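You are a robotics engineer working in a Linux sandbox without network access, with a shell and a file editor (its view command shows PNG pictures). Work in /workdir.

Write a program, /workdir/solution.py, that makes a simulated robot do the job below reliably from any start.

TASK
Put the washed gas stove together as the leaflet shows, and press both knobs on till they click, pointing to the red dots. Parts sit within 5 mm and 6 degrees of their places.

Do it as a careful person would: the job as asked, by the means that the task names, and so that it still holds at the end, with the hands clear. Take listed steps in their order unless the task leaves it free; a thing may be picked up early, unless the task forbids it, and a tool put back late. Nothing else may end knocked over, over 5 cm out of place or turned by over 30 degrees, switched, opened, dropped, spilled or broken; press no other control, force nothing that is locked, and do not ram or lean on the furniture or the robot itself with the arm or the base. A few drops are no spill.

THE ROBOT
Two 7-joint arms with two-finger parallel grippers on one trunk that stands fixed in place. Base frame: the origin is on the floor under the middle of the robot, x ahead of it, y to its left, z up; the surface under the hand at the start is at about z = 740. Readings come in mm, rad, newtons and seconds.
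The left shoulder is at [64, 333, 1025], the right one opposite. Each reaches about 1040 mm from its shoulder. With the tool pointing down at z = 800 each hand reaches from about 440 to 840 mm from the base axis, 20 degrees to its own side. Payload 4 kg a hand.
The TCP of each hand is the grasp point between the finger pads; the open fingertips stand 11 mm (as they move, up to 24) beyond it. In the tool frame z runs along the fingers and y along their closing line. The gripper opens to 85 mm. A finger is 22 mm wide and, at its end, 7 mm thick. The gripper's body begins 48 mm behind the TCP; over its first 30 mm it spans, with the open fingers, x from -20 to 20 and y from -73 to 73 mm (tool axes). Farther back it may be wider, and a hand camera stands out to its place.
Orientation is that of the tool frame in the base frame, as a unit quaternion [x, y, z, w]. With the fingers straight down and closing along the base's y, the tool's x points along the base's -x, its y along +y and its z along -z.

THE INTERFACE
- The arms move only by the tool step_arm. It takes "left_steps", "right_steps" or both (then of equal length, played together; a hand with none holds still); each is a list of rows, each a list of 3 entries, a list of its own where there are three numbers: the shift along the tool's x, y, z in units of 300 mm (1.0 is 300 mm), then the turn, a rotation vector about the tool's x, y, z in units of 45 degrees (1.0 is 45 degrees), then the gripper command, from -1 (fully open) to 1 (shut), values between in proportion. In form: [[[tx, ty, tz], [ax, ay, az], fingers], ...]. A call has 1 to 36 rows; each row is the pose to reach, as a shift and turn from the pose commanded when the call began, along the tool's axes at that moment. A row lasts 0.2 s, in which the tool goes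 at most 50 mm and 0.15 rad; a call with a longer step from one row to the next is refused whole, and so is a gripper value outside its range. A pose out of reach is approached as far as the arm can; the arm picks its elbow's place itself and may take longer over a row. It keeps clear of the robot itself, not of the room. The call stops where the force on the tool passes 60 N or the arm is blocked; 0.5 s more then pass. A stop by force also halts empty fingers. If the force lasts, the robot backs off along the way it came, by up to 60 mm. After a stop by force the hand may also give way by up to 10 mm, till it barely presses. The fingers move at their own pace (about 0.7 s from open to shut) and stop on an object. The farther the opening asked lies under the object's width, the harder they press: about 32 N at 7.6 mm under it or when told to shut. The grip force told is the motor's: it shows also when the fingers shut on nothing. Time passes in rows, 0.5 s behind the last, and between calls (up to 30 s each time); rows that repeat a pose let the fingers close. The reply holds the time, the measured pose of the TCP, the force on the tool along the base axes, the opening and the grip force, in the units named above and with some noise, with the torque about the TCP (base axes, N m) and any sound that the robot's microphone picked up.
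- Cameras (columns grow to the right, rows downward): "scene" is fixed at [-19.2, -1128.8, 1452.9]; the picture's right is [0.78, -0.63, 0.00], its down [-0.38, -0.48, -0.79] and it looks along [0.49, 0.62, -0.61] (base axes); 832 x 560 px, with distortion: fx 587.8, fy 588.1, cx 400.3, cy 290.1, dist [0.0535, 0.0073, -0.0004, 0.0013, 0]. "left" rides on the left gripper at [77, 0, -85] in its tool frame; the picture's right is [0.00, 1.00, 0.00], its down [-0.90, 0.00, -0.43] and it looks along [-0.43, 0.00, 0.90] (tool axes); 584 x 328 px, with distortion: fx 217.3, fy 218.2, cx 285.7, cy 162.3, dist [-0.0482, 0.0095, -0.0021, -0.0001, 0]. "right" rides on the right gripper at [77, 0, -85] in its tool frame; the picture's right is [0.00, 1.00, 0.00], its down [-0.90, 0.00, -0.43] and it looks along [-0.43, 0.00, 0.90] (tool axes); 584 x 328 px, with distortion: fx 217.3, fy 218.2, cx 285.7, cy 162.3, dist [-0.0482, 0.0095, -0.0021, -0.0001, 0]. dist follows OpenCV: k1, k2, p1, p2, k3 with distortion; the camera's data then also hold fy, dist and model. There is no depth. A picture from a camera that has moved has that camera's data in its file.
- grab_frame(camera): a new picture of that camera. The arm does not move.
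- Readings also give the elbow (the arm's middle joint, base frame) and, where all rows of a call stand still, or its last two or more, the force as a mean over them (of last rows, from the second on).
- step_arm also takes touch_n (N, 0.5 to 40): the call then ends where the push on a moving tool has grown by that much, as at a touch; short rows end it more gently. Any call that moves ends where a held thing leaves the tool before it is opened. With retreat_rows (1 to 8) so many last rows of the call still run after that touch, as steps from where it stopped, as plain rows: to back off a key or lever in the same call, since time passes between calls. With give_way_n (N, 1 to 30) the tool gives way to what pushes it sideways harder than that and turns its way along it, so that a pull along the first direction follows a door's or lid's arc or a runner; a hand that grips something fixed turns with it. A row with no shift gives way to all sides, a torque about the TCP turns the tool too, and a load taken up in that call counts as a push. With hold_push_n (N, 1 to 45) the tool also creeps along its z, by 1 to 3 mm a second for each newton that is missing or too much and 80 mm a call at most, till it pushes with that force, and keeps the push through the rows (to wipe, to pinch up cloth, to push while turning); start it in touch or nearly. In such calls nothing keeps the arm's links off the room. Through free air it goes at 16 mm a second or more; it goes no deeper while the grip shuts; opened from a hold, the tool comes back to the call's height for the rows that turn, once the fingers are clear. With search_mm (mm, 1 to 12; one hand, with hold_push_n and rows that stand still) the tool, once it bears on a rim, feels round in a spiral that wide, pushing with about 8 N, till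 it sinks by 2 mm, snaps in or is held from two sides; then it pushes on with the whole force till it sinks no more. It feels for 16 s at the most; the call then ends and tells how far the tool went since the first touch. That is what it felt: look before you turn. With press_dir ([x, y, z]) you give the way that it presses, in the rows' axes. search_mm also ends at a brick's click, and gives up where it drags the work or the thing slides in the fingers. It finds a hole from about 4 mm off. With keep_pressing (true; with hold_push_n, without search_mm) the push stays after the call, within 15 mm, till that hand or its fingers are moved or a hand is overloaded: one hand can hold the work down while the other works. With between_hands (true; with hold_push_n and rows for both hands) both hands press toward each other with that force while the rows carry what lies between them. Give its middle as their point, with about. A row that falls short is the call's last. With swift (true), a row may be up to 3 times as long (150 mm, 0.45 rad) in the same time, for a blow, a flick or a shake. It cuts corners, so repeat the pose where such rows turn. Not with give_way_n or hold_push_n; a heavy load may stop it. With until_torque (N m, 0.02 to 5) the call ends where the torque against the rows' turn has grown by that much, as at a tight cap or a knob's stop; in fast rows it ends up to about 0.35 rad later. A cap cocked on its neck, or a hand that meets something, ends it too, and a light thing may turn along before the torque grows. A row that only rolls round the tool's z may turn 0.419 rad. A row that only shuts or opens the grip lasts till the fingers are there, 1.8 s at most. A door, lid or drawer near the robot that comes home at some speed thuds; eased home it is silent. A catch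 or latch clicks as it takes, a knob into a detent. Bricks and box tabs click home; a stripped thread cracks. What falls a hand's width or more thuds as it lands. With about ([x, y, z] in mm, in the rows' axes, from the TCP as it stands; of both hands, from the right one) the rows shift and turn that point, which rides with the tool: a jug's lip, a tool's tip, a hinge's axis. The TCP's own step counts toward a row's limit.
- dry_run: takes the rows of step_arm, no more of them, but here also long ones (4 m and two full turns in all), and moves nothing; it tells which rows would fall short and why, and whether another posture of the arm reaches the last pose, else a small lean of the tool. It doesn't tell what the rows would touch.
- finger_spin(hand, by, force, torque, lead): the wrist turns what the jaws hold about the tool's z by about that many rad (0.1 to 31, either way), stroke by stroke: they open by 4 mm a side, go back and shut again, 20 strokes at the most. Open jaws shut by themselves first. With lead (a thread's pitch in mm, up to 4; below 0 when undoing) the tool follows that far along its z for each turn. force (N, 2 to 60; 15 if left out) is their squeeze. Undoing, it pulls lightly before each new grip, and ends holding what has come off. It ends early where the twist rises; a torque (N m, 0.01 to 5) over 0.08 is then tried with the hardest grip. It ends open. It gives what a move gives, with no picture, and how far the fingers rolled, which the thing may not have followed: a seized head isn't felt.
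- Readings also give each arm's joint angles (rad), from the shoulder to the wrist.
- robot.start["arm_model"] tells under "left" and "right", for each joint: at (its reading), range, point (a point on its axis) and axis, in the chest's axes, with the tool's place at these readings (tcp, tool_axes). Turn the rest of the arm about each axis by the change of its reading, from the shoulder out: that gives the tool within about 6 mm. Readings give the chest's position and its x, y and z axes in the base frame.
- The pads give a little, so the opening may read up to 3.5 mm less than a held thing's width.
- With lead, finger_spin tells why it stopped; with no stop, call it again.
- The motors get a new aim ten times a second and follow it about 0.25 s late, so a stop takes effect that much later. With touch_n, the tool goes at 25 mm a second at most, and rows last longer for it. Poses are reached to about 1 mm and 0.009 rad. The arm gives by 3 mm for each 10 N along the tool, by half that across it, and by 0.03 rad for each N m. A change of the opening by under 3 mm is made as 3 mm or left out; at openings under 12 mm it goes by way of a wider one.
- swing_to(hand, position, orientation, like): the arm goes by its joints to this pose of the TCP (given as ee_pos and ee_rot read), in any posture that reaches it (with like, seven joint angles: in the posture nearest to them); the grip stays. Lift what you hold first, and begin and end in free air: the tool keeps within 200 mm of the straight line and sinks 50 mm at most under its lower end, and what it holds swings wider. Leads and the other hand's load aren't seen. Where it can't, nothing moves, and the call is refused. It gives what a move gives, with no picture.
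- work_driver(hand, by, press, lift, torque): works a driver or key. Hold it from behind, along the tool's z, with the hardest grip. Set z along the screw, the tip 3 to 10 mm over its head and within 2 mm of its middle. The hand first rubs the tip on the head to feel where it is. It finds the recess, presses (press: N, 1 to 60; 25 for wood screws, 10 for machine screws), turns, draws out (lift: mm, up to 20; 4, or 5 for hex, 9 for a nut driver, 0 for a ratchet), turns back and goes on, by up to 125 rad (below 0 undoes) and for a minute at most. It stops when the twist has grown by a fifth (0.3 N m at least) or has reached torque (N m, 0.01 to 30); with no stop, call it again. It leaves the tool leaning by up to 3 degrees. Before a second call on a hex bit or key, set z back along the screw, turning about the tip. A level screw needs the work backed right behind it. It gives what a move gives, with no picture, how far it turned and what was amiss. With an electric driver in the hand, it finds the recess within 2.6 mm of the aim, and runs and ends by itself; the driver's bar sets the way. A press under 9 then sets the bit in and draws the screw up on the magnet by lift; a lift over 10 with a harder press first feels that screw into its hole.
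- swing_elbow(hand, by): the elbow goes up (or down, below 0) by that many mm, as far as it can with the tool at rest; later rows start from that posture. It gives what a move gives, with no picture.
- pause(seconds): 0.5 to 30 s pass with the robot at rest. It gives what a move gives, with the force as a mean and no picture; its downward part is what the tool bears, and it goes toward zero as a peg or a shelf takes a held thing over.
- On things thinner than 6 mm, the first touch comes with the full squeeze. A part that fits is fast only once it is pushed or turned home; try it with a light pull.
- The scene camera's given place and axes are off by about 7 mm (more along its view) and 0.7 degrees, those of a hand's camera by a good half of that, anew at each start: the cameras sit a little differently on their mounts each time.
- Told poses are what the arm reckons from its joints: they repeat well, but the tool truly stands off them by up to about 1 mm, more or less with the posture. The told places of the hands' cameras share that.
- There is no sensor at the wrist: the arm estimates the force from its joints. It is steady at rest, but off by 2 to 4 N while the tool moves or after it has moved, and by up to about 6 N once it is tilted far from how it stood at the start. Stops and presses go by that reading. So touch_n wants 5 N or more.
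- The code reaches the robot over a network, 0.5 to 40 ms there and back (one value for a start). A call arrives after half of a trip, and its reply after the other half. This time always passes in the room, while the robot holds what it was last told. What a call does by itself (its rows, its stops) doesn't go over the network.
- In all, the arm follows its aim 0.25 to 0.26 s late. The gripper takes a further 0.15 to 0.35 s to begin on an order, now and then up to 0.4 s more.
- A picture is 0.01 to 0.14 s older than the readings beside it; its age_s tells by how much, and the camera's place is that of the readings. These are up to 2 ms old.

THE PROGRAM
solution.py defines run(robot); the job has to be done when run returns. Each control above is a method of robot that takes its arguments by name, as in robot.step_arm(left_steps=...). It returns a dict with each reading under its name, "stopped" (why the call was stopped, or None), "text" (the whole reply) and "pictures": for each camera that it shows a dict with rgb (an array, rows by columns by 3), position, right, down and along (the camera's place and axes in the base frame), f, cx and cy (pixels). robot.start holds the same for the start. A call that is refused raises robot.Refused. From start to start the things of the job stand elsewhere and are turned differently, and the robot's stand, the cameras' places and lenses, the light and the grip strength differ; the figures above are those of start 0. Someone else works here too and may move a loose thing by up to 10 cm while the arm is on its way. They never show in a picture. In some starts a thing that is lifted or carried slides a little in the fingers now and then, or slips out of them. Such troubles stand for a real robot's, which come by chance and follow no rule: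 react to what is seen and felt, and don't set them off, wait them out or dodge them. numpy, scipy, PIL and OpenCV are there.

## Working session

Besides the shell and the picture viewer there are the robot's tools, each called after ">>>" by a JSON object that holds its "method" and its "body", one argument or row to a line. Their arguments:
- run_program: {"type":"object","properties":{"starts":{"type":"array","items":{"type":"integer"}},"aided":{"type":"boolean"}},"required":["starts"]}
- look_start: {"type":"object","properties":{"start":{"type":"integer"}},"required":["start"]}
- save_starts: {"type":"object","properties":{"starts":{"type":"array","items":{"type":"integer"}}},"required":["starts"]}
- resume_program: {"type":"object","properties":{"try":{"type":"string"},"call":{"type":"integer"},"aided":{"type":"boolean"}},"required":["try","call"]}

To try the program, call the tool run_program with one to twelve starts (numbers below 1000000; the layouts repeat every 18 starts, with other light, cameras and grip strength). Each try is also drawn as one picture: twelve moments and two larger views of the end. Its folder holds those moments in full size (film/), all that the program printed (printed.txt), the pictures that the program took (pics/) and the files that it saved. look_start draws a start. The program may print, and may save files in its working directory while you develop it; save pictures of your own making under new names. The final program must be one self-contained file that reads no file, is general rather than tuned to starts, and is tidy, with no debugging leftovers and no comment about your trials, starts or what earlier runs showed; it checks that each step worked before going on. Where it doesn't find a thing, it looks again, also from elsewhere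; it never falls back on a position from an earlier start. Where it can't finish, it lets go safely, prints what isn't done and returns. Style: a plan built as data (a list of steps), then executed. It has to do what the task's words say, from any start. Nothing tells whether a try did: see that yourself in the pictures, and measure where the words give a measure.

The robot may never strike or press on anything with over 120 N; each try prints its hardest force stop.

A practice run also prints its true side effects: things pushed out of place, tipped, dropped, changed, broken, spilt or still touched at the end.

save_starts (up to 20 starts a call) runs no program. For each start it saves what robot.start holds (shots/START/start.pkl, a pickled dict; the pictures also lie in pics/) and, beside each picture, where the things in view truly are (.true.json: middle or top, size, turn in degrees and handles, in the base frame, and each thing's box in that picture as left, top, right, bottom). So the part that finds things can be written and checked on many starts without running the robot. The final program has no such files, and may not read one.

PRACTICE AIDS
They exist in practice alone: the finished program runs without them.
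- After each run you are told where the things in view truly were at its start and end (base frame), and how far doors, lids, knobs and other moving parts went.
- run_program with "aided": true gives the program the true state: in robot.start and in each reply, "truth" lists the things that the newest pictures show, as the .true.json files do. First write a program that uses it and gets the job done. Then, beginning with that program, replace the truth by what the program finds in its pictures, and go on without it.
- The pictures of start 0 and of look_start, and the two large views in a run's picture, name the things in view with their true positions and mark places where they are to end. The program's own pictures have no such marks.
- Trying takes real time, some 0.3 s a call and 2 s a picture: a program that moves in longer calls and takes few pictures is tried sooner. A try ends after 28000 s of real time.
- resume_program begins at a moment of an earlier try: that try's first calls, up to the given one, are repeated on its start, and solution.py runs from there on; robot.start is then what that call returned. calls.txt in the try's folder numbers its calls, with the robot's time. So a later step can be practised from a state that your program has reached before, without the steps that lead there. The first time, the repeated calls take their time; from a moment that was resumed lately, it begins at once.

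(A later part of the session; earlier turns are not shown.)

```bash
cd /workdir && cp dev/solution_v2.py solution.py; echo ==3; tail -22 runs/032_start3/log.txt | sed 's/burner //g' | cut -c1-190; echo ==16; tail -34 runs/032_start16/log.txt | sed 's/burner //g' | cut -c1-190; echo ==8; tail -16 runs/032_start8/log.txt | sed 's/burner //g' | cut -c1-190; echo ==13; grep -E "DROP|round|thud|small cap|small burner cap" runs/032_start13/log.txt | grep -v over | sed 's/burner //g' | cut -c1-170
```

```text
==3
 1130 p146 DROP knob 16 at [ 325.  -296.3  925.8] None
 1132 p146 PRINT fit the knob on the left: dropped
 1145 p149 round knob [ 324.9 -295.8  813.9] [('0.90', array([ 324.8, -290.9,  826.5]), 1)] []
 1145 p149 grasp knob (array([ 324.7, -290.6,  853.8]), -1, 1)
 1145 p149 grasp knob (array([ 324.7, -290.6,  853.8]), -1, 1)
 1181 p150  size knob 0.91 [ 324.7 -291.3  814. ] slant 2.1 
 1188 p151  load knob gap 9.9 
 1192 p152  load knob gap 9.9 
 1194 p153  load knob gap 9.9 
 1194 p153  aim 0.98 [0.1 0.8 0. ]
 1199 p154  load knob gap 9.9 
 1201 p154  down [-0.2  0.   1.2] [-0.9, -0.5, 2.2] : the force on the tool changed None yaw 0
 1204 p154   heard/stop snap None [ 301.8 -295.5  855.7]
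 1204 p154  press [ 301.8 -295.5  855.7] [-5.4, -0.3, 24.6] snap None gap 9.9
 1210 p155  seat knob 0.93 [0.4 0.8 0. ] 0.4 
 1213 p155 PRINT fit the knob on the right: the arm fell short of its goal
 1214 p155 PRINT fit the knob on the right: the arm fell short of its goal
 1214 p155 round knob [ 515.9 -862.5  743.5] [] []
 1215 p155 PRINT fit the knob on the right: the arm fell short of its goal
 1215 p155 round knob [ 515.9 -862.5  743.5] [] []
 1216 p155 PRINT fit the knob on the right: the arm fell short of its goal
 1218 p155 PRINT Not done: fit the knob on the right; check the large cap on the left; check the small cap on the right; check the pan support on the left; check the pan support on the right
==16
  840 p110  load pan support gap 4.0 
  850 p111  load pan support gap 3.6 
  853 p112  load pan support gap 3.6 
  853 p112  aim 0.55 [-0.   1.1  0. ]
  856 p113  load pan support gap 3.6 
  859 p113  down [-0.1 -0.1  0.8] [0.1, -0.6, -1.8] : the force on the tool changed None yaw 45
  864 p114  seat pan support 0.80 [0.3 0.9 0. ] 45.4 
  868 p115 over [ 545.7 -810.8  743.6] ['knob 0.93 [ 627. -887.  744.]']
  874 p116 over [544.3  29.2 743.6] ['knob 0.87 [711. 105. 744.]']
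  880 p117 over [ 546.  -990.8  743.6] []
  889 p118 over [544.  209.2 743.6] ['knob 0.93 [711. 105. 743.]']
  894 p119 over [ 545.4 -650.8  743.6] []
  898 p120 over [ 544.5 -130.8  743.6] ['knob 0.84 [711. 105. 744.]']
  915 p124 round pan support [ 500.2 -505.9  814.1] [] []
  954 p127 round pan support [ 525.6 -760.8  743.6] [] []
  975 p129 round pan support [ 499.8 -275.9  814.1] [] []
  995 p131 round pan support [524.4 -20.8 743.6] [('0.61', array([570.1, -22.9, 812.9]), 0)] []
  995 p131 grasp pan support (array([596.3,  19.9, 844.9]), 58, 0)
 1009 p132  size pan support 0.69 [570.3 -22.9 786.7] slant 0.3 
 1020 p132 PRINT fit the pan support on the right: the fingers missed the pan support
 1022 p133 over [570.1 -23.1 786.9] ['knob 0.90 [711. 105. 743.]']
 1035 p136 round pan support [570.1 -23.1 786.9] [] []
 1063 p137 over [ 545.7 -810.8  743.6] ['knob 0.93 [ 627. -887.  744.]']
 1070 p138 over [544.3  29.2 743.6] ['knob 0.89 [711. 105. 743.]']
 1076 p139 over [ 546.  -990.8  743.6] []
 1083 p140 over [544.  209.2 743.6] ['knob 0.91 [711. 105. 743.]']
 1089 p141 over [ 545.4 -650.8  743.6] []
 1093 p142 over [ 544.5 -130.8  743.6] ['knob 0.84 [711. 105. 744.]']
 1109 p146 round pan support [ 500.2 -505.9  814.1] [] []
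 1144 p149 round pan support [ 525.6 -760.8  743.6] [] []
 1165 p151 round pan support [ 499.8 -275.9  814.1] [] []
 1188 p153 round pan support [524.4 -20.8 743.6] [] []
 1188 p153 PRINT fit the pan support on the right: the pan support is not to be seen
 1202 p153 PRINT Not done: fit the pan support on the right; fit the knob on the left; fit the knob on the right; check the large cap on the left; check the small cap on the right; check the
==8
  418 p056  load small head gap 45.6 
  424 p056 DROP small head 10 at [477.6 -85.9 897.4] thud
  426 p056 PRINT fit the small head on the right: dropped
  439 p059 round small head [477.3 -86.  743.7] [] []
  474 p060 over [ 447.8 -811.1  743.7] ['knob 0.93 [ 523. -879.  744.]', 'large cap 0.92 [ 315. -929.  744.]', 'pan support 0.70 [ 469. -754.  743.]']
  480 p061 over [441.8  28.9 743.7] ['small cap 0.97 [395. 107. 744.]', 'knob 0.87 [609. 112. 743.]', 'pan support 0.81 [588. -22. 743.]']
  488 p062 over [ 449.  -991.1  743.7] ['knob 0.91 [ 523. -878.  743.]', 'pan support 0.79 [ 469. -753.  743.]']
  497 p063 over [440.5 208.8 743.7] ['small cap 0.98 [395. 108. 743.]', 'knob 0.92 [611. 112. 743.]']
  504 p064 over [ 446.6 -651.1  743.7] ['pan support 0.79 [ 470. -755.  743.]']
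  508 p065 over [ 442.9 -131.1  743.7] ['pan support 0.80 [587. -22. 743.]', 'knob 0.80 [609. 111. 744.]', 'small cap 0.77 [394. 107. 744.]']
  525 p069 round small head [ 400.6 -506.5  814.2] [] []
  568 p072 round small head [ 427.4 -761.3  743.7] [] []
  602 p074 round small head [ 398.9 -276.5  814.2] [] []
  640 p076 round small head [422.1 -21.3 743.7] [] []
  640 p076 PRINT fit the small head on the right: the small head is not to be seen
  651 p076 PRINT Not done: fit the small head on the right; fit the large cap on the left; fit the small cap on the right; fit the pan support on the left; fit the pan support on the right; 
==13
   69 p012 DROP drip tray 2 at [442.1  23.6 877.9] thud
   84 p015 round drip tray [484.4 -17.2 743.9] [('0.84', array([480.1, -15. , 750. ]), 1)] []
  163 p024 DROP drip tray 1 at [ 363.  -641.2  879.8] None
  176 p027 round drip tray [ 378.2 -699.2  743.9] [('0.87', array([ 377.4, -697. ,  750.3]), 0)] []
  260 p036 DROP large head 18 at [ 510.5 -377.5  881.1] None
  275 p039 round large head [ 507.7 -376.9  814.4] [('0.83', array([ 501. , -395.4,  829.6]), 7)] []
  388 p052 DROP small head 6 at [542.3  18.8 897.7] thud
  404 p055 round small head [541.7  19.5 743.9] [('0.60', array([531. ,  35.9, 762.2]), 53)] []
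  523 p068 DROP large cap 20 at [ 501.4 -316.5  886. ] None
  538 p071 round large cap [ 503.8 -316.5  814.4] [('0.82', array([ 497. , -349. ,  825.8]), 0)] []
  601 p079 grasp small cap (array([456.9, 115.4, 768.6]), 45, 0)
  605 p080  size small cap 0.83 [457.6 116.1 743.6] slant 5.2 
  612 p081  load small cap gap 47.5 
  617 p081 DROP small cap 3 at [457.1 114.7 902.1] thud
  619 p081 PRINT fit the small cap on the right: dropped
  633 p084 round small cap [457.7 116.  743.9] [('0.87', array([394.9, 194.2, 747.4]), 7)] []
  633 p084 grasp small cap (array([395.5, 193.7, 763.8]), 147, 1)
  650 p085  size small cap 0.89 [392.9 194.9 736.4] slant 7.0 
  656 p086  load small cap gap 47.2 
  675 p088 grasp small cap (array([480.9, -15.3, 768.3]), 45, 0)
  678 p089  size small cap 0.81 [480.8 -15.3 743.3] slant 4.3 
  685 p090  load small cap gap 47.5 
  692 p091  load small cap gap 47.5 
  694 p092  load small cap gap 47.5 
  696 p093  load small cap gap 47.5 
  704 p094  seat small cap 0.98 [ 1.1  0.9 -0. ] -0.1 
  727 p097 DROP pan support 6 at [569.  -10.4 936. ] thud
  744 p101 round pan support [606.6 -43.8 743.9] [('0.76', array([624.4, -37.3, 773.9]), 4)] []
  828 p110 DROP pan support 3 at [ 597.2 -666.9  944.7] thud
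  846 p114 round pan support [ 563.6 -703.4  743.9] [('0.80', array([ 567.3, -703. ,  769.6]), 0)] []
  961 p127 DROP knob 13 at [ 376.8 -296.5  925.4] None
  977 p130 round knob [ 377.4 -296.   814.4] [('0.90', array([ 383.7, -279.4,  827. ]), 3)] []
 1077 p143 DROP knob 8 at [ 376.6 -557.   925.5] thud
 1090 p146 round knob [ 375.7 -556.7  814.4] [('0.79', array([ 375.2, -589.1,  751.1]), 9)] []
 1180 p158  seat small cap 0.99 [ 1.3 -0.1 -0. ] -0.1 
```

```bash
cd /workdir && md5sum solution.py dev/solution_v2.py && wc -l solution.py src/*.py && ls runs | tail -20 && cat dev/clean.sh dev/mk.sh
```

```text
77503888040b84c4f313af7f32e1fd4b  solution.py
77503888040b84c4f313af7f32e1fd4b  dev/solution_v2.py
  1272 solution.py
    85 src/a_head.py
    53 src/b_shapes.py
    98 src/c_parts.py
   354 src/d_see.py
   139 src/e_arm.py
   552 src/f_job.py
  2553 total
030_start208
030_start209
030_start210
030_start211
031_start320
031_start321
031_start322
031_start323
031_start324
031_start325
031_start326
031_start327
031_start328
031_start329
031_start330
031_start331
032_start13
032_start16
032_start3
032_start8
cd /workdir; cat src/*.py | grep -vE '^\s*trace\("' > solution.py; python -c "import ast;ast.parse(open('solution.py').read())"; python -m pyflakes solution.py 2>/dev/null; wc -l solution.py
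cd /workdir; cat src/*.py dev/hook.py > solution.py; python -c "import ast;ast.parse(open('solution.py').read())"
```

```bash
cd /workdir && cat src/a_head.py src/b_shapes.py src/c_parts.py
```

```text
"""Put the washed gas stove together as its leaflet shows.

The right arm does all the work and its hand camera does all the seeing. Lengths are in
mm and angles in degrees. A pose of a part is that of the middle of its underside.
"""
from dataclasses import dataclass, field
from functools import reduce
from itertools import product
from operator import add

import cv2
import numpy as np
from scipy.optimize import least_squares
from scipy.spatial.transform import Rotation

X, Y, Z = np.eye(3)


# ----------------------------------------------------------------------------- geometry

def turn(axis, angle):
    """Matrix of a turn about a unit axis."""
    return Rotation.from_rotvec(np.radians(angle) * axis).as_matrix()


def tilt(vector):
    """Matrix of a rotation vector in degrees."""
    return Rotation.from_rotvec(np.radians(vector)).as_matrix()


def heading(angle):
    a = np.radians(angle)
    return np.stack([np.cos(a), np.sin(a), np.zeros_like(a)], -1)


def bearing(vector):
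    return np.degrees(np.arctan2(vector[1], vector[0]))


def wrap(angle, period=360.0):
    return (angle + period / 2) % period - period / 2


def apart(a, b):
    """Horizontal distance."""
    return np.linalg.norm((np.asarray(a) - b)[..., :2], axis=-1)


@dataclass(frozen=True)
class Pose:
    p: np.ndarray
    R: np.ndarray = field(default_factory=lambda: np.eye(3))

    def __matmul__(self, other):
        return Pose(self.at(other.p), self.R @ other.R)

    def at(self, points):
        return self.p + np.asarray(points, float) @ self.R.T

    def inverse(self):
        return Pose(-self.R.T @ self.p, self.R.T)

    def shifted(self, by):
        return Pose(self.p + by, self.R)

    def spun(self, angle):
        """Turned about its own z."""
        return Pose(self.p, self.R @ turn(Z, angle))

    def nudged(self, x):
        """Shifted by x[:3] and turned about its own origin by x[3:6], along the outer axes."""
        return Pose(self.p + x[:3], tilt(x[3:6]) @ self.R)

    @property
    def yaw(self):
        return np.degrees(np.arctan2(self.R[1, 0] - self.R[0, 1], self.R[0, 0] + self.R[1, 1]))

    @property
    def slant(self):
        return np.degrees(np.arccos(np.clip(self.R[2, 2], -1, 1)))


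def level_pose(p, yaw=0.0):
    return Pose(np.asarray(p, float), turn(Z, yaw))


# ----------------------------------------------------------------------------- outlines

DARK, LIGHT, GOLD, ANY = range(4)       # what the inner side of an edge is, against its outer side


class Outline:
    """Sample points of a thing's edges.

    Each sample has an origin, a level outward direction and a profile of (outward, up)
    corners. The corner that stands out farthest as seen from the camera makes the edge.
    """

    def __init__(self, origin, out, profile, look):
        self.origin, self.out, self.profile, self.look = origin, out, profile, look
        self.along = np.cross(Z, out)

    def _arrays(self):
        return self.origin, self.out, self.profile, self.look

    def __add__(self, other):
        return Outline(*(np.concatenate(pair) for pair in zip(self._arrays(), other._arrays())))

    def thinned(self, step):
        return Outline(*(a[::step] for a in self._arrays()))

    def moved(self, by):
        return Outline(self.origin + by, *self._arrays()[1:])


def samples(origin, out, profile, look):
    corners = np.array((profile + profile[-1:] * 3)[:4], float)
    return Outline(origin, out, np.tile(corners, (len(out), 1, 1)), np.full(len(out), look))


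def rim(profile, look, count=60):
    """Outer edge of a round thing with a profile of (radius, height) corners."""
    out = heading(np.arange(count) * 360.0 / count)
    return samples(0 * out, out, profile, look)


def bore(profile, look, count=60):
    """Inner edge of a round thing."""
    out = heading(np.arange(count) * 360.0 / count)
    return samples(0 * out, -out, [(-r, h) for r, h in profile], look)


def spoke(angle, start, end, profile, look, count=8):
    """Both long edges of a radial bar with a profile of (half width, height) corners."""
    origin = np.linspace(start, end, count)[:, None] * heading(angle)
    sides = [samples(origin, np.tile(heading(angle + a), (count, 1)), profile, look) for a in (90.0, -90.0)]
    return sides[0] + sides[1]


# ----------------------------------------------------------------------------- the things

@dataclass(frozen=True)
class Grip:
    """Where the fingers take a part."""
    width: float            # of what lies between the pads
    opening: float          # on the way down
    tips: float             # height of the fingertips over the part's underside
    beside: float = 0.0     # from the part's axis, along the closing line
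    ahead: float = 0.0      # from the part's axis, away from the camera
    step: float = 15.0      # the hand may be turned against the part in such steps
    lean: float = 0.0       # and may lean by so much
    play: tuple = (0.6, 0.3, 5, 0.2, 1, 0.3)        # how far the part is apt to slide in this grip


@dataclass(frozen=True, eq=False)
class Kind:
    name: str
    radius: float
    height: float
    body: Outline           # edges that look the same at any yaw
    colour: str
    face: np.ndarray        # points that show that colour
    sure: float             # the score from which a sighting is believed
    bulk: np.ndarray        # posts (x, y, top, radius) that the hand keeps clear of
    grip: Grip
    seat: float             # height of its underside over the stove's top, once fitted
    entry: float            # height of its underside when it first meets the stove
    aside: float = 0.0      # held so far ahead of its seat, it leaves the seat in view
    marks: Outline = None   # edges that tell its yaw
    period: float = 0.0     # after such a turn it looks the same; 0 if it is round
    shell: Outline = None   # the edges that stand out on its seat, if not all of them do

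    @property
    def outline(self):
        return self.body + self.marks if self.marks else self.body


def spots(height, *radii, step=24.0):
    return np.concatenate([r * heading(np.arange(0.0, 360, step)) + height * Z for r in radii])


def posts(tops, radius):
    tops = np.atleast_2d(tops)
    return np.column_stack([tops, np.full(len(tops), radius)])


def burner_head(name, r):
    return Kind(name, r, 26, rim([(r - 0.1, 25.5)], ANY) + bore([(r - 4.2, 24.3)], LIGHT),
                "grey", spots(25, 0.4 * r, r - 2.5), 0.5, posts(26 * Z, r),
                Grip(2 * r, 2 * r + 20, tips=13, lean=40), seat=2.5, entry=11.5, aside=48)


def burner_cap(name, r):
    return Kind(name, r, 20, rim([(r + 0.4, 13.2), (0.8 * r, 16)], GOLD),
                "gold", spots(15, 0.8 * r), 0.68, posts(20 * Z, r),
                Grip(2 * r, 2 * r + 20, tips=4, lean=40), seat=22.5, entry=28.5, aside=58)


DRIP_TRAY = Kind("drip tray", 62, 13, rim([(62.2, 12.7)], ANY, 75) + bore([(22.3, 1.4)], ANY),
                 "grey", spots(2, 32, 48), 0.58, posts(spots(13, 60, step=12), 3),
                 Grip(5, 20, tips=4.5, beside=59.4, lean=8, play=(0.3, 0.2, 1.2, 5, 1, 0.2)),
                 seat=0, entry=11.5, shell=bore([(60.7, 12.7)], LIGHT, 75))
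LARGE_HEAD, SMALL_HEAD = burner_head("large burner head", 28.5), burner_head("small burner head", 23)
LARGE_CAP, SMALL_CAP = burner_cap("large burner cap", 29.5), burner_cap("small burner cap", 24)
RING = rim([(70.7, 1.2), (70.7, 8)], DARK)
ARMS = reduce(add, [spoke(a, 40, 76, [(2, 42), (2, 52)], DARK) for a in (0.0, 90.0, 180.0, 270.0)])
SUPPORT = Kind("pan support", 80, 52, RING + bore([(64.9, 1.2), (64.9, 8)], DARK),
               "black", spots(6, 68), 0.5,
               np.vstack([posts(spots(8, 68, step=12), 4), posts(spots(52, 40, 52, 64, 76, step=90), 5)]),
               Grip(4, 24, tips=34, ahead=50, step=90, lean=24, play=(0.8, 0.3, 4, 1, 8, 0.4)),
               seat=0, entry=13, marks=ARMS, period=90, shell=RING + ARMS)
KNOB = Kind("knob", 18, 24, rim([(17.7, 0), (17.7, 12)], DARK), "black", spots(8, 12), 0.7, posts(24 * Z, 18),
            Grip(10, 26, tips=15, step=360), seat=2.5, entry=15, aside=24,
            marks=spoke(0.0, 4.5, 15, [(1.75, 24)], LIGHT), period=360)
KNOB_BY_BASE = Grip(35, 55, tips=3.5, lean=40)
KINDS = (DRIP_TRAY, LARGE_HEAD, SMALL_HEAD, LARGE_CAP, SMALL_CAP, SUPPORT, KNOB)

# The stove's frame lies on its top, midway between the sockets, with x to the back.
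LEFT, RIGHT = 1, -1
COUNTER_Z = 740.0
TRAY_FLOOR = 4.0
STOVE_HEIGHT = 74.5
STOVE_MIDDLE, STOVE_HALF = np.array([-25.0, 0]), np.array([125.0, 228])
LEAFLET_FROM, LEAFLET_HALF, LEAFLET_RISE = 132.0, 240.0, 2.7
SOCKET_AT = {side: np.array([0, 125.0 * side, 0]) for side in (LEFT, RIGHT)}
STEM_AT = {side: np.array([-123, 45.0 * side, 0]) for side in (LEFT, RIGHT)}
HEAD, CAP = {LEFT: LARGE_HEAD, RIGHT: SMALL_HEAD}, {LEFT: LARGE_CAP, RIGHT: SMALL_CAP}
SOCKET_HEIGHT = 11.5
SOCKET = {LEFT: rim([(15.0, SOCKET_HEIGHT)], DARK, 40), RIGHT: rim([(12.2, SOCKET_HEIGHT)], DARK, 40)}
STEM = rim([(3, 1.5), (3, 13), (1.8, 14)], GOLD, 24)
LANDMARKS = [SOCKET[side].moved(p) for side, p in SOCKET_AT.items()] + [STEM.moved(p) for p in STEM_AT.values()]
STOVE = reduce(add, LANDMARKS)
STOVE_BULK = np.vstack([posts([p + SOCKET_HEIGHT * Z for p in SOCKET_AT.values()], 20),
                        posts([p + 14 * Z for p in STEM_AT.values()], 3),
                        posts([70, -240, -35], 12)])
```

```bash
cd /workdir && cat src/d_see.py
```

```text
# ----------------------------------------------------------------------------- the hand

CAMERA_AT = np.array([77.0, 0, -85])


def tip_length(gap):
    """How far the fingertips stand beyond the TCP at this opening."""
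    return 24.3 - 57 + np.sqrt(57 ** 2 - (gap / 2 - 5) ** 2)


def hand_solids(gap):
    """Corners of convex solids that hold the fingers, their links and the palm (tool frame)."""
    y, t = gap / 2, tip_length(gap)
    finger = ((y - 0.5, t - 1), (y + 8, t - 1), (y + 16, t - 36), (y - 0.5, t - 45))
    link = ((y + 1, t - 43), (y + 14, t - 39), (y + 33, t - 43), (y / 2 + 50, -50), (60, -75), (5, -75))
    solids = [[(x, side * a, b) for x in (-half, half) for a, b in corners]
              for side in (1, -1) for half, corners in ((12, finger), (19, link))]
    solids.append([(x, a, b) for x in (-20, 20) for a in (-35, 35) for b in (-56, -80)])
    return [np.array(s, float) for s in solids]


def hand_points(gap):
    """Points all over the hand, its camera and the wrist (tool frame)."""
    camera = np.array([(x, y, z) for x in (58, 98) for y in (-48, 48) for z in (-74, -110)], float)
    wrist = np.concatenate([48 * heading(np.arange(0.0, 360, 60)) + z * Z for z in (-80, -300)])
    points = []
    for solid in hand_solids(gap) + [camera, wrist]:
        a, b = np.triu_indices(len(solid))
        points.append((solid[a] + solid[b]) / 2)
    return np.concatenate(points)


# ----------------------------------------------------------------------------- seeing

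class View:
    """A picture of the hand camera without its distortion, with maps of its edges."""

    SIZE = (640, 360)

    def __init__(self, picture, tool, gap, mount):
        self.tool, self.gap, self.f = tool, gap, picture["f"]
        self.middle = np.array(self.SIZE) / 2
        axes = np.array([picture["right"], picture["down"], picture["along"]], float).T
        self.told = Pose(tool.at(CAMERA_AT), Rotation.from_matrix(axes).as_matrix())
        self.camera = self.told @ mount
        lens = np.array([[self.f, 0, picture["cx"]], [0, picture.get("fy", self.f), picture["cy"]], [0, 0, 1]])
        ideal = np.array([[self.f, 0, self.middle[0]], [0, self.f, self.middle[1]], [0, 0, 1]])
        u, v = cv2.initUndistortRectifyMap(lens, np.array(picture.get("dist", [0] * 5), float), None,
                                           ideal, self.SIZE, cv2.CV_32FC1)
        rgb = np.asarray(picture["rgb"], np.float32)
        self.rgb = cv2.GaussianBlur(cv2.remap(rgb, u, v, cv2.INTER_CUBIC, borderMode=cv2.BORDER_REPLICATE),
                                    (0, 0), 0.6)
        self.free = ((u > 2) & (v > 2) & (u < rgb.shape[1] - 3) & (v < rgb.shape[0] - 3)).astype(np.uint8)
        for solid in hand_solids(gap):
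            self.hide(tool.at(solid))
        self._map_edges()

    def _map_edges(self):
        red, green, blue = self.rgb.transpose(2, 0, 1)
        grey = (red + green + blue) / 3
        self.tones = np.dstack([-grey, grey, 0.15 * (red + green) - blue, self.rgb])
        self.level = cv2.GaussianBlur(grey, (0, 0), 2) + 15
        soft = cv2.GaussianBlur(self.tones, (0, 0), 0.6)
        du, dv = (cv2.Sobel(soft, cv2.CV_32F, *d, scale=1 / 8) / self.level[..., None] for d in ((1, 0), (0, 1)))
        slope = du + 1j * dv
        power = du ** 2 + dv ** 2 + 0.015 ** 2
        self.edges = np.dstack([-slope[..., :3] / np.sqrt(power[..., :3]),
                                (slope[..., 3:] ** 2).sum(2) / power[..., 3:].sum(2)])
        warmth, tint = ((red + green) / 2 - blue) / (grey + 10), np.abs(red - green) / (grey + 10)
        shade = grey / np.median(grey[self.free > 0])
        self.colours = {"gold": (warmth > 0.25) & (tint < 0.6 * warmth),
                        "black": (shade < 0.6) & (np.abs(warmth) < 0.35) & (tint < 0.25),
                        "grey": (shade > 0.3) & (np.abs(warmth) < 0.22) & (tint < 0.22)}

    def pixels(self, points, camera=None):
        q = (camera or self.camera).inverse().at(points)
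        return self.middle + self.f * q[..., :2] / np.maximum(q[..., 2:], 5)

    def hide(self, points):
        """Leave out the part of the picture that a convex solid covers."""
        cv2.fillConvexPoly(self.free, cv2.convexHull(np.round(self.pixels(points)).astype(np.int32)), 0)

    def cells(self, uv):
        """Row and column of the nearest pixels, and whether they show the room."""
        col = np.clip(np.rint(uv[..., 0]), 0, self.SIZE[0] - 1).astype(np.int32)
        row = np.clip(np.rint(uv[..., 1]), 0, self.SIZE[1] - 1).astype(np.int32)
        return row, col, self.free[row, col] > 0

    def sees(self, points):
        return self.cells(self.pixels(points))[2]

    def grain(self, point):
        """Size of a pixel at this point."""
        return np.linalg.norm(self.camera.p - point) / self.f

    def obliquity(self, pose):
        """The angle between a part's axis and the line from it to the camera."""
        eye = pose.inverse().at(self.camera.p)
        return np.degrees(np.arccos(eye[2] / np.linalg.norm(eye)))

    def trace(self, outline, p, R, camera=None):
        """Pixels and outward normals of an outline, for one or many positions p."""
        camera = camera or self.camera
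        eye = (camera.p - p) @ R
        beyond = eye @ outline.out.T - (outline.origin * outline.out).sum(1)
        spread = ((outline.profile[..., 0] - beyond[..., None])
                  / np.abs(eye[..., 2, None, None] - outline.profile[..., 1]))
        corner = outline.profile[np.arange(len(outline.out)), spread.argmax(-1)]
        axes = R.T @ camera.R
        q = (outline.origin + outline.out * corner[..., :1] + Z * corner[..., 1:] - eye[..., None, :]) @ axes
        along = outline.along @ axes
        normal = ((q[..., 2] * along[:, 1] - q[..., 1] * along[:, 2])
                  - 1j * (q[..., 2] * along[:, 0] - q[..., 0] * along[:, 2]))
        normal *= -np.sign(eye[..., 2:]) / np.maximum(np.abs(normal), 1e-9)
        return self.middle + self.f * q[..., :2] / np.maximum(q[..., 2:], 5), normal

    def match(self, outline, p, R, strict=False):
        """How well the picture's edges follow the outline: 0 for chance, 1 at best.

        Strictly (for one position), an edge counts only if it lies right on the outline.
        """
        uv, normal = self.trace(outline, p, R)
        row, col, free = self.cells(uv)
        agree = (self.edges[row, col, outline.look] * np.where(outline.look == ANY, normal ** 2, normal).conj()).real
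        if strict:
            found = self.nearest_edges(outline, uv, normal, 2)[0]
            agree = agree / (1 + (np.linalg.norm(found - uv, axis=1) / 1.3) ** 4)
        return (agree * free).sum(-1) / np.maximum(free.sum(-1), 0.7 * len(outline.out))

    def shows(self, colour, points):
        """The share of these points that have the colour."""
        row, col, free = self.cells(self.pixels(points))
        return (self.colours[colour][row, col] & free).sum(-1) / np.maximum(free.sum(-1), 3)

    def nearest_edges(self, outline, uv, normal, reach):
        """The strongest fitting edge within reach along each normal, and a weight for it."""
        steps = np.arange(-reach - 0.75, reach + 0.76, 0.25)
        across = np.stack([normal.real, normal.imag], -1)
        line = (uv[:, None] + steps[:, None] * across[:, None]).astype(np.float32)
        tones = np.dstack([cv2.remap(self.tones[..., k:k + 3], line[..., 0], line[..., 1], cv2.INTER_CUBIC)
                           for k in (0, 3)])
        drop = tones[:, :-4] - tones[:, 4:]
        drop[..., ANY] = np.sqrt((drop[..., 3:] ** 2).mean(-1))
        index = np.arange(len(uv))
        drop = drop[index, :, outline.look]
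        k = drop[:, 1:-1].argmax(1) + 1
        a, b, c = drop[index, k - 1], drop[index, k], drop[index, k + 1]
        offset = steps[k + 2] + 0.125 * (a - c) / np.minimum(a - 2 * b + c, -1e-6)
        found = uv + np.clip(offset, -reach, reach)[:, None] * across
        row, col, free = self.cells(found)
        strength = np.maximum(b, 0) / self.level[row, col]
        return found, across, free * (b >= a) * (b >= c) * strength ** 2 / (strength ** 2 + 0.04 ** 2)


def adjust(scene, leeway, start=0.0):
    """Least-squares fit of outlines to the edges of pictures.

    scene(x) lists (view, camera, outline, pose) for the unknowns x, which are expected within
    leeway of zero. Edges may all lie a little outside or inside; that is fitted too.
    """
    leeway = np.append(np.maximum(leeway, 1e-4), 0.3)
    x = np.zeros(len(leeway))
    x[:-1] = start

    def traced(x):
        return [(view, outline, *view.trace(outline, pose.p, pose.R, camera))
                for view, camera, outline, pose in scene(x[:-1])]

    for reach in (3, 2, 1.5, 1.5):
        edges = [view.nearest_edges(outline, uv, normal, reach) for view, outline, uv, normal in traced(x)]
        found, across, weight = (np.concatenate(part) for part in zip(*edges))

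        def misfit(x):
            return ((np.concatenate([t[2] for t in traced(x)]) - found) * across).sum(1) + x[-1]

        error = misfit(x)
        slopes = np.stack([np.clip((misfit(x + 1e-3 * e) - error) / 1e-3, -50, 50) for e in np.eye(len(x))], 1)
        step = np.zeros(len(x))
        for scale in np.geomspace(reach / 2, reach / 5, 5):
            w = weight / (1 + ((error + slopes @ step) / scale) ** 2) ** 2 / 0.5 ** 2
            step = -np.linalg.solve((slopes.T * w) @ slopes + np.diag(leeway ** -2),
                                    (slopes.T * w) @ error + x * leeway ** -2)
        x += step
    return x[:-1]


def refine(views, outline, pose, leeway):
    """The pose near this one that fits best; leeway is for shifts and turns along the base axes."""
    return pose.nudged(adjust(lambda x: [(view, None, outline, pose.nudged(x)) for view in views], leeway))


def scan(view, outline, about, reach, count=1, spacing=15.0, where=None):
    """The best poses for an outline among those shifted level from about, within reach."""
    centre, step = about.p, 1.6 * view.grain(about.p)
    line = step * np.arange(-int(reach / step) - 1, int(reach / step) + 2)
    grid = centre + (line[:, None, None] * X + line[None, :, None] * Y).reshape(-1, 3)
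    uv = view.pixels(grid)
    grid = grid[(apart(grid, centre) < reach + step) & (np.abs(uv - view.middle) < view.middle).all(1)]
    if where:
        grid = grid[where(grid)]
    if not len(grid):
        return []
    few = outline.thinned(max(1, len(outline.out) // 30))
    score = np.concatenate([view.match(few, part, about.R) for part in np.array_split(grid, len(grid) // 1000 + 1)])
    best = []
    while len(best) < count and score.max() > 0.2:
        best.append(Pose(grid[score.argmax()], about.R))
        score[apart(grid, best[-1].p) < spacing] = 0
    return best


@dataclass(eq=False)
class Sighting:
    kind: Kind
    pose: Pose
    view: View

    def __post_init__(self):
        colour = self.view.shows(self.kind.colour, self.pose.at(self.kind.face))
        self.score = self.view.match(self.kind.outline, self.pose.p, self.pose.R, strict=True) * min(1, 0.4 + colour)


RESTING = (5, 5, 1, 0.3, 0.3, 5)        # leeway of a thing that stands on a known level


def examine(view, kind, pose):
    """Fit a part that has about this pose, but for its yaw."""
    pose = refine([view], kind.body, pose, RESTING)
    if kind.marks:
        poses = [pose.spun(yaw) for yaw in np.arange(0, kind.period, 4.0)]
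        pose = refine([view], kind.outline, max(poses, key=lambda q: view.match(kind.marks, q.p, q.R)), RESTING)
    return Sighting(kind, pose, view)


def seeds(view, kind, about, reach, spacing=15.0, where=None):
    """Rough poses of a part, shifted level from about, at which its colour and its edges show."""
    def likely(grid):
        coloured = view.shows(kind.colour, grid[:, None] + kind.face[::3] @ about.R.T) > 0.5
        return coloured & where(grid) if where else coloured

    return scan(view, kind.body, about, reach, 3, spacing, likely)


def candidates(view, kind, about, reach, spacing=15.0, where=None):
    """Fits of a part that is shifted level from about, the best first."""
    found = [examine(view, kind, pose) for pose in seeds(view, kind, about, reach, spacing, where)]
    return sorted(found, key=lambda s: -s.score)


def tip_step(kind):
    """A change of slant that the match of a part's outline just forgives."""
    return min(14.0, 560 / kind.radius)


def attitudes(step):
    """Turns that tip a part's axis every way, by up to six steps."""
    return [turn(Z, way) @ turn(Y, slant) for slant in step * np.arange(7)
            for way in np.linspace(0, 360, int(360 * np.sin(np.radians(slant)) / step) + 1, endpoint=False)]


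def find_askew(views, kind, spots, reach):
    """Sightings of a part that leans or lies on its side about these spots, each borne out by a second view."""
    abouts = [Pose(spot + kind.radius * np.hypot(*R[:2, 2]) * Z, R)
              for spot in spots for R in attitudes(tip_step(kind))]
    found = []
    for view in views:
        poses = [pose for about in abouts if view.obliquity(about) < 55 for pose in seeds(view, kind, about, reach)]
        tried = []
        for pose in sorted(poses, key=lambda pose: -view.match(kind.body, pose.p, pose.R)):
            pixel = view.pixels(pose.at(kind.face).mean(0))
            if len(tried) < 8 and all(np.linalg.norm(pixel - other) > 10 for other in tried):
                tried.append(pixel)
                found += triangulate(views, kind, view, pose)
    return found


def triangulate(views, kind, first, pose):
    """Tip a rough pose and shift it along the line of sight till the views agree; returns one sighting or none."""
    pivot = Pose(kind.face.mean(0))
    line = np.linspace(-0.2, 0.2, 60)[:, None] * (pose.at(pivot.p) - first.camera.p)
    swings = [pivot.nudged([0, 0, 0, a, b, 0]) @ pivot.inverse()
              for a, b in product(np.linspace(-1.3, 1.3, 7) * tip_step(kind), repeat=2)]
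    views = [view for view in views if view.obliquity(pose) < 75]
    if len(views) < 2:
        return []
    for outline in (kind.body, kind.outline):
        pose = examine(first, kind, pose).pose
        tipped = [pose @ swing for swing in swings]
        scores = np.array([sum(view.match(outline, q.p + line, q.R) for view in views) for q in tipped])
        way, depth = np.unravel_index(scores.argmax(), scores.shape)
        pose = refine(views, outline, tipped[way].shifted(line[depth]), (3, 3, 3, 5, 5, 5))
        second, best = sorted((Sighting(kind, pose, view) for view in views), key=lambda s: s.score)[-2:]
        if second.score < 0.25:
            return []
    best.score = (best.score + second.score) / 2
    return [best] if best.score > 0.58 and second.score > 0.45 else []


def distinct(sightings):
    """Only the best of those sightings that show the same thing."""
    kept = []
    for s in sorted(sightings, key=lambda s: -s.score):
        if all(apart(s.pose.p, k.pose.p) > min(s.kind.radius, k.kind.radius) for k in kept):
            kept.append(s)
    return kept


def find_stove(view):
    """The stove's pose from its two sockets and two stems, or None. Its distance follows from its size."""
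    centre = view.tool.p * [1, 1, 0] + (COUNTER_Z + STOVE_HEIGHT) * Z
    lefts, rights = (scan(view, SOCKET[side], Pose(centre), 380, count=6) for side in (LEFT, RIGHT))
    poses = []
    for a, b in product(lefts, rights):
        size = apart(a.p, b.p) / apart(SOCKET_AT[LEFT], SOCKET_AT[RIGHT])
        if abs(size - 1) < 0.15:
            sight = (a.p + b.p) / 2 + SOCKET_HEIGHT * Z - view.camera.p
            pose = level_pose(view.camera.p + sight / size - SOCKET_HEIGHT * Z, bearing(a.p - b.p) - 90)
            poses.append(refine([view], STOVE, pose, (4, 4, 6, 0.5, 0.5, 2)))

    def weakest(pose):
        return min(view.match(mark, pose.p, pose.R, strict=True) for mark in LANDMARKS)

    best = max(poses, key=weakest, default=None)
    return level_pose(best.p, best.yaw) if best and weakest(best) > 0.68 else None


def calibrate(views, stove):
    """The stove's pose and the camera's true seat on the hand, from views of the stove."""
    seen = []
    for view in views:
        for side in (LEFT, RIGHT):
            for pose in scan(view, SOCKET[side], Pose(stove.at(SOCKET_AT[side])), 40):
                pose = refine([view], SOCKET[side], pose, (8, 8, 8, 0, 0, 0))
                if view.match(SOCKET[side], pose.p, pose.R, strict=True) > 0.75:
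                    mouth = SOCKET_HEIGHT * Z
                    seen.append((view, SOCKET_AT[side] + mouth, view.pixels(pose.at(mouth))))
    if len(seen) < len(views) + 2:
        raise Mishap("too few clear views of the sockets")
    leeway = np.array([15, 15, 20, 0.1, 0.1, 3, 5, 5, 10, 0.5, 0.5, 0.5])

    def mount(x):
        return Pose(np.zeros(3)).nudged(x[6:])

    def misfit(x):
        errors = [view.pixels(stove.nudged(x).at(point), view.told @ mount(x)) - uv for view, point, uv in seen]
        return np.r_[np.ravel(errors) / 0.2, x / leeway]

    fit = least_squares(misfit, np.zeros(12), loss="soft_l1", f_scale=2, x_scale=leeway)
    if np.median(np.abs(fit.fun[:-12])) > 3:
        raise Mishap("the views of the stove do not agree")
    found = stove.nudged(fit.x)
    return level_pose(found.p, found.yaw), mount(fit.x)
```

```bash
cd /workdir && cat src/e_arm.py
```

```text
# ----------------------------------------------------------------------------- the arm

class Mishap(Exception):
    """A step did not go as meant; it may be tried again."""

    cost = 1        # of the patience that a step is given


class Lost(Mishap):
    """A whole search has not shown a thing."""

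    cost = 3


DOWN = np.diag([-1.0, 1.0, -1.0])
SHOULDER = np.array([62.0, -331, 1025])
WRIST_LENGTH = 310.0
WRIST_REACH = 712.0
YAW_RANGE = (-35.0, 275.0)
GIVE = 0.3      # mm by which the arm yields to a newton along the tool


def hand_pose(p, yaw, lean=0.0):
    """Fingers down, the camera looking along yaw; a lean tips the fingers away from the camera."""
    return Pose(np.asarray(p, float), turn(Z, yaw) @ turn(Y, -lean) @ DOWN)


def hand_yaw(pose):
    middle = np.mean(YAW_RANGE)
    return middle + wrap(Pose(pose.p, pose.R @ DOWN).yaw - middle)


def viewpoint(target, distance, yaw=0.0, lean=0.0, angle=10.0):
    """Hand pose from which the camera sees the target at this angle off the tool's axis."""
    R = hand_pose(target, yaw, lean).R
    return Pose(target - R @ (CAMERA_AT + distance * (turn(Y, -angle) @ Z)), R)


def within_reach(pose):
    """The pose, drawn level toward the shoulder if the arm cannot stretch so far."""
    arm = pose.at(-WRIST_LENGTH * Z) - SHOULDER
    level = arm * [1, 1, 0]
    room = np.sqrt(max(WRIST_REACH ** 2 - arm[2] ** 2, 1.0))
    return pose.shifted(-level * max(0.0, 1 - room / np.linalg.norm(level)))


def interpolate(start, goals, pace, spin):
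    """Poses through the goals, at most pace and spin apart, never across the wrist's stop."""
    def numbers(pose):
        yaw = hand_yaw(pose)
        return np.r_[pose.p, yaw, Rotation.from_matrix(turn(Z, -yaw) @ pose.R @ DOWN).as_rotvec(degrees=True)]

    poses, a = [], numbers(start)
    for b in map(numbers, goals):
        count = int(max(np.linalg.norm(b[:3] - a[:3]) / pace, np.linalg.norm(b[3:] - a[3:]) / spin)) + 1
        poses += [Pose(c[:3], turn(Z, c[3]) @ tilt(c[4:]) @ DOWN) for c in np.linspace(a, b, count + 1)[1:]]
        a = b
    return poses


class Arm:
    """One arm of the robot and its hand camera."""

    def __init__(self, robot, side):
        self.robot, self.side, self.reply = robot, side, robot.start
        self.opening = self.gap
        self.mount = Pose(np.zeros(3))
        self.clicks = 0

    @property
    def pose(self):
        return Pose(np.array(self.reply[self.side + "_ee_pos"], float),
                    Rotation.from_quat(self.reply[self.side + "_ee_rot"]).as_matrix())

    @property
    def gap(self):
        return self.reply[self.side + "_finger_gap"]

    def _steps(self, poses):
        back, fingers = self.pose.inverse(), float(np.clip(1 - 2 * self.opening / 85, -1, 1))
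        rows = [[(step.p / 300).tolist(), (Rotation.from_matrix(step.R).as_rotvec(degrees=True) / 45).tolist(),
                 fingers] for step in (back @ pose for pose in poses)]
        return {self.side + "_steps": rows}

    def play(self, poses, **options):
        """Run the poses as rows; returns why the arm stopped early, or None."""
        for k in range(0, len(poses), 22):
            self.reply = self.robot.step_arm(**self._steps(poses[k:k + 22]), **options)
            self.clicks += any(word in str(self.reply.get("heard")) for word in ("snap", "click"))
            if self.reply["stopped"]:
                break
        return self.reply["stopped"]

    def can_reach(self, goals):
        poses = interpolate(self.pose, goals, 120, 40)
        return "fall short" not in self.robot.dry_run(**self._steps(poses))["text"]

    def move(self, goals, pace=45.0):
        """Go through free air, and come to rest at the last goal."""
        poses, last = [], self.pose
        for goal in goals:
            poses += interpolate(last, [goal], pace, 7.5) + [goal]
            last = goal
        for rows in (poses, [last]):
            stopped = self.play(rows + [last] * 2)
            if stopped:
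                raise Mishap(f"the arm was stopped: {stopped}")
            short = np.linalg.norm(self.pose.p - last.p)
            if not 3 <= short <= 30:
                break
        if short > 8:
            raise Mishap("the arm fell short of its goal")

    def settle(self, goal, pace=15.0):
        """Go to a pose nearby and take out what the joints leave over."""
        for _ in range(3):
            self.move([goal], pace)
            if np.linalg.norm(self.pose.p - goal.p) < 0.45:
                break

    def feel(self, goal, force, pace=4.0):
        """Go slowly toward a pose; returns whether something stopped the hand."""
        return bool(self.play(interpolate(self.pose, [goal], pace, 3) + [goal], touch_n=force))

    def push(self, force, rows, **options):
        """Press along the tool for some rows, then take the push off again."""
        self.play([self.pose] * rows, hold_push_n=force, **options)
        trace("press", locals())
        self.play([self.pose @ Pose(-GIVE * np.clip(self.reply[self.side + "_force"][2], 0, force) * Z)] * 3)

    def fingers(self, opening):
        self.opening = opening
        self.play([self.pose] * 5)

    def look(self):
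        picture = self.robot.grab_frame(camera=self.side)["pictures"][self.side]
        return View(picture, self.pose, self.gap, self.mount)
```

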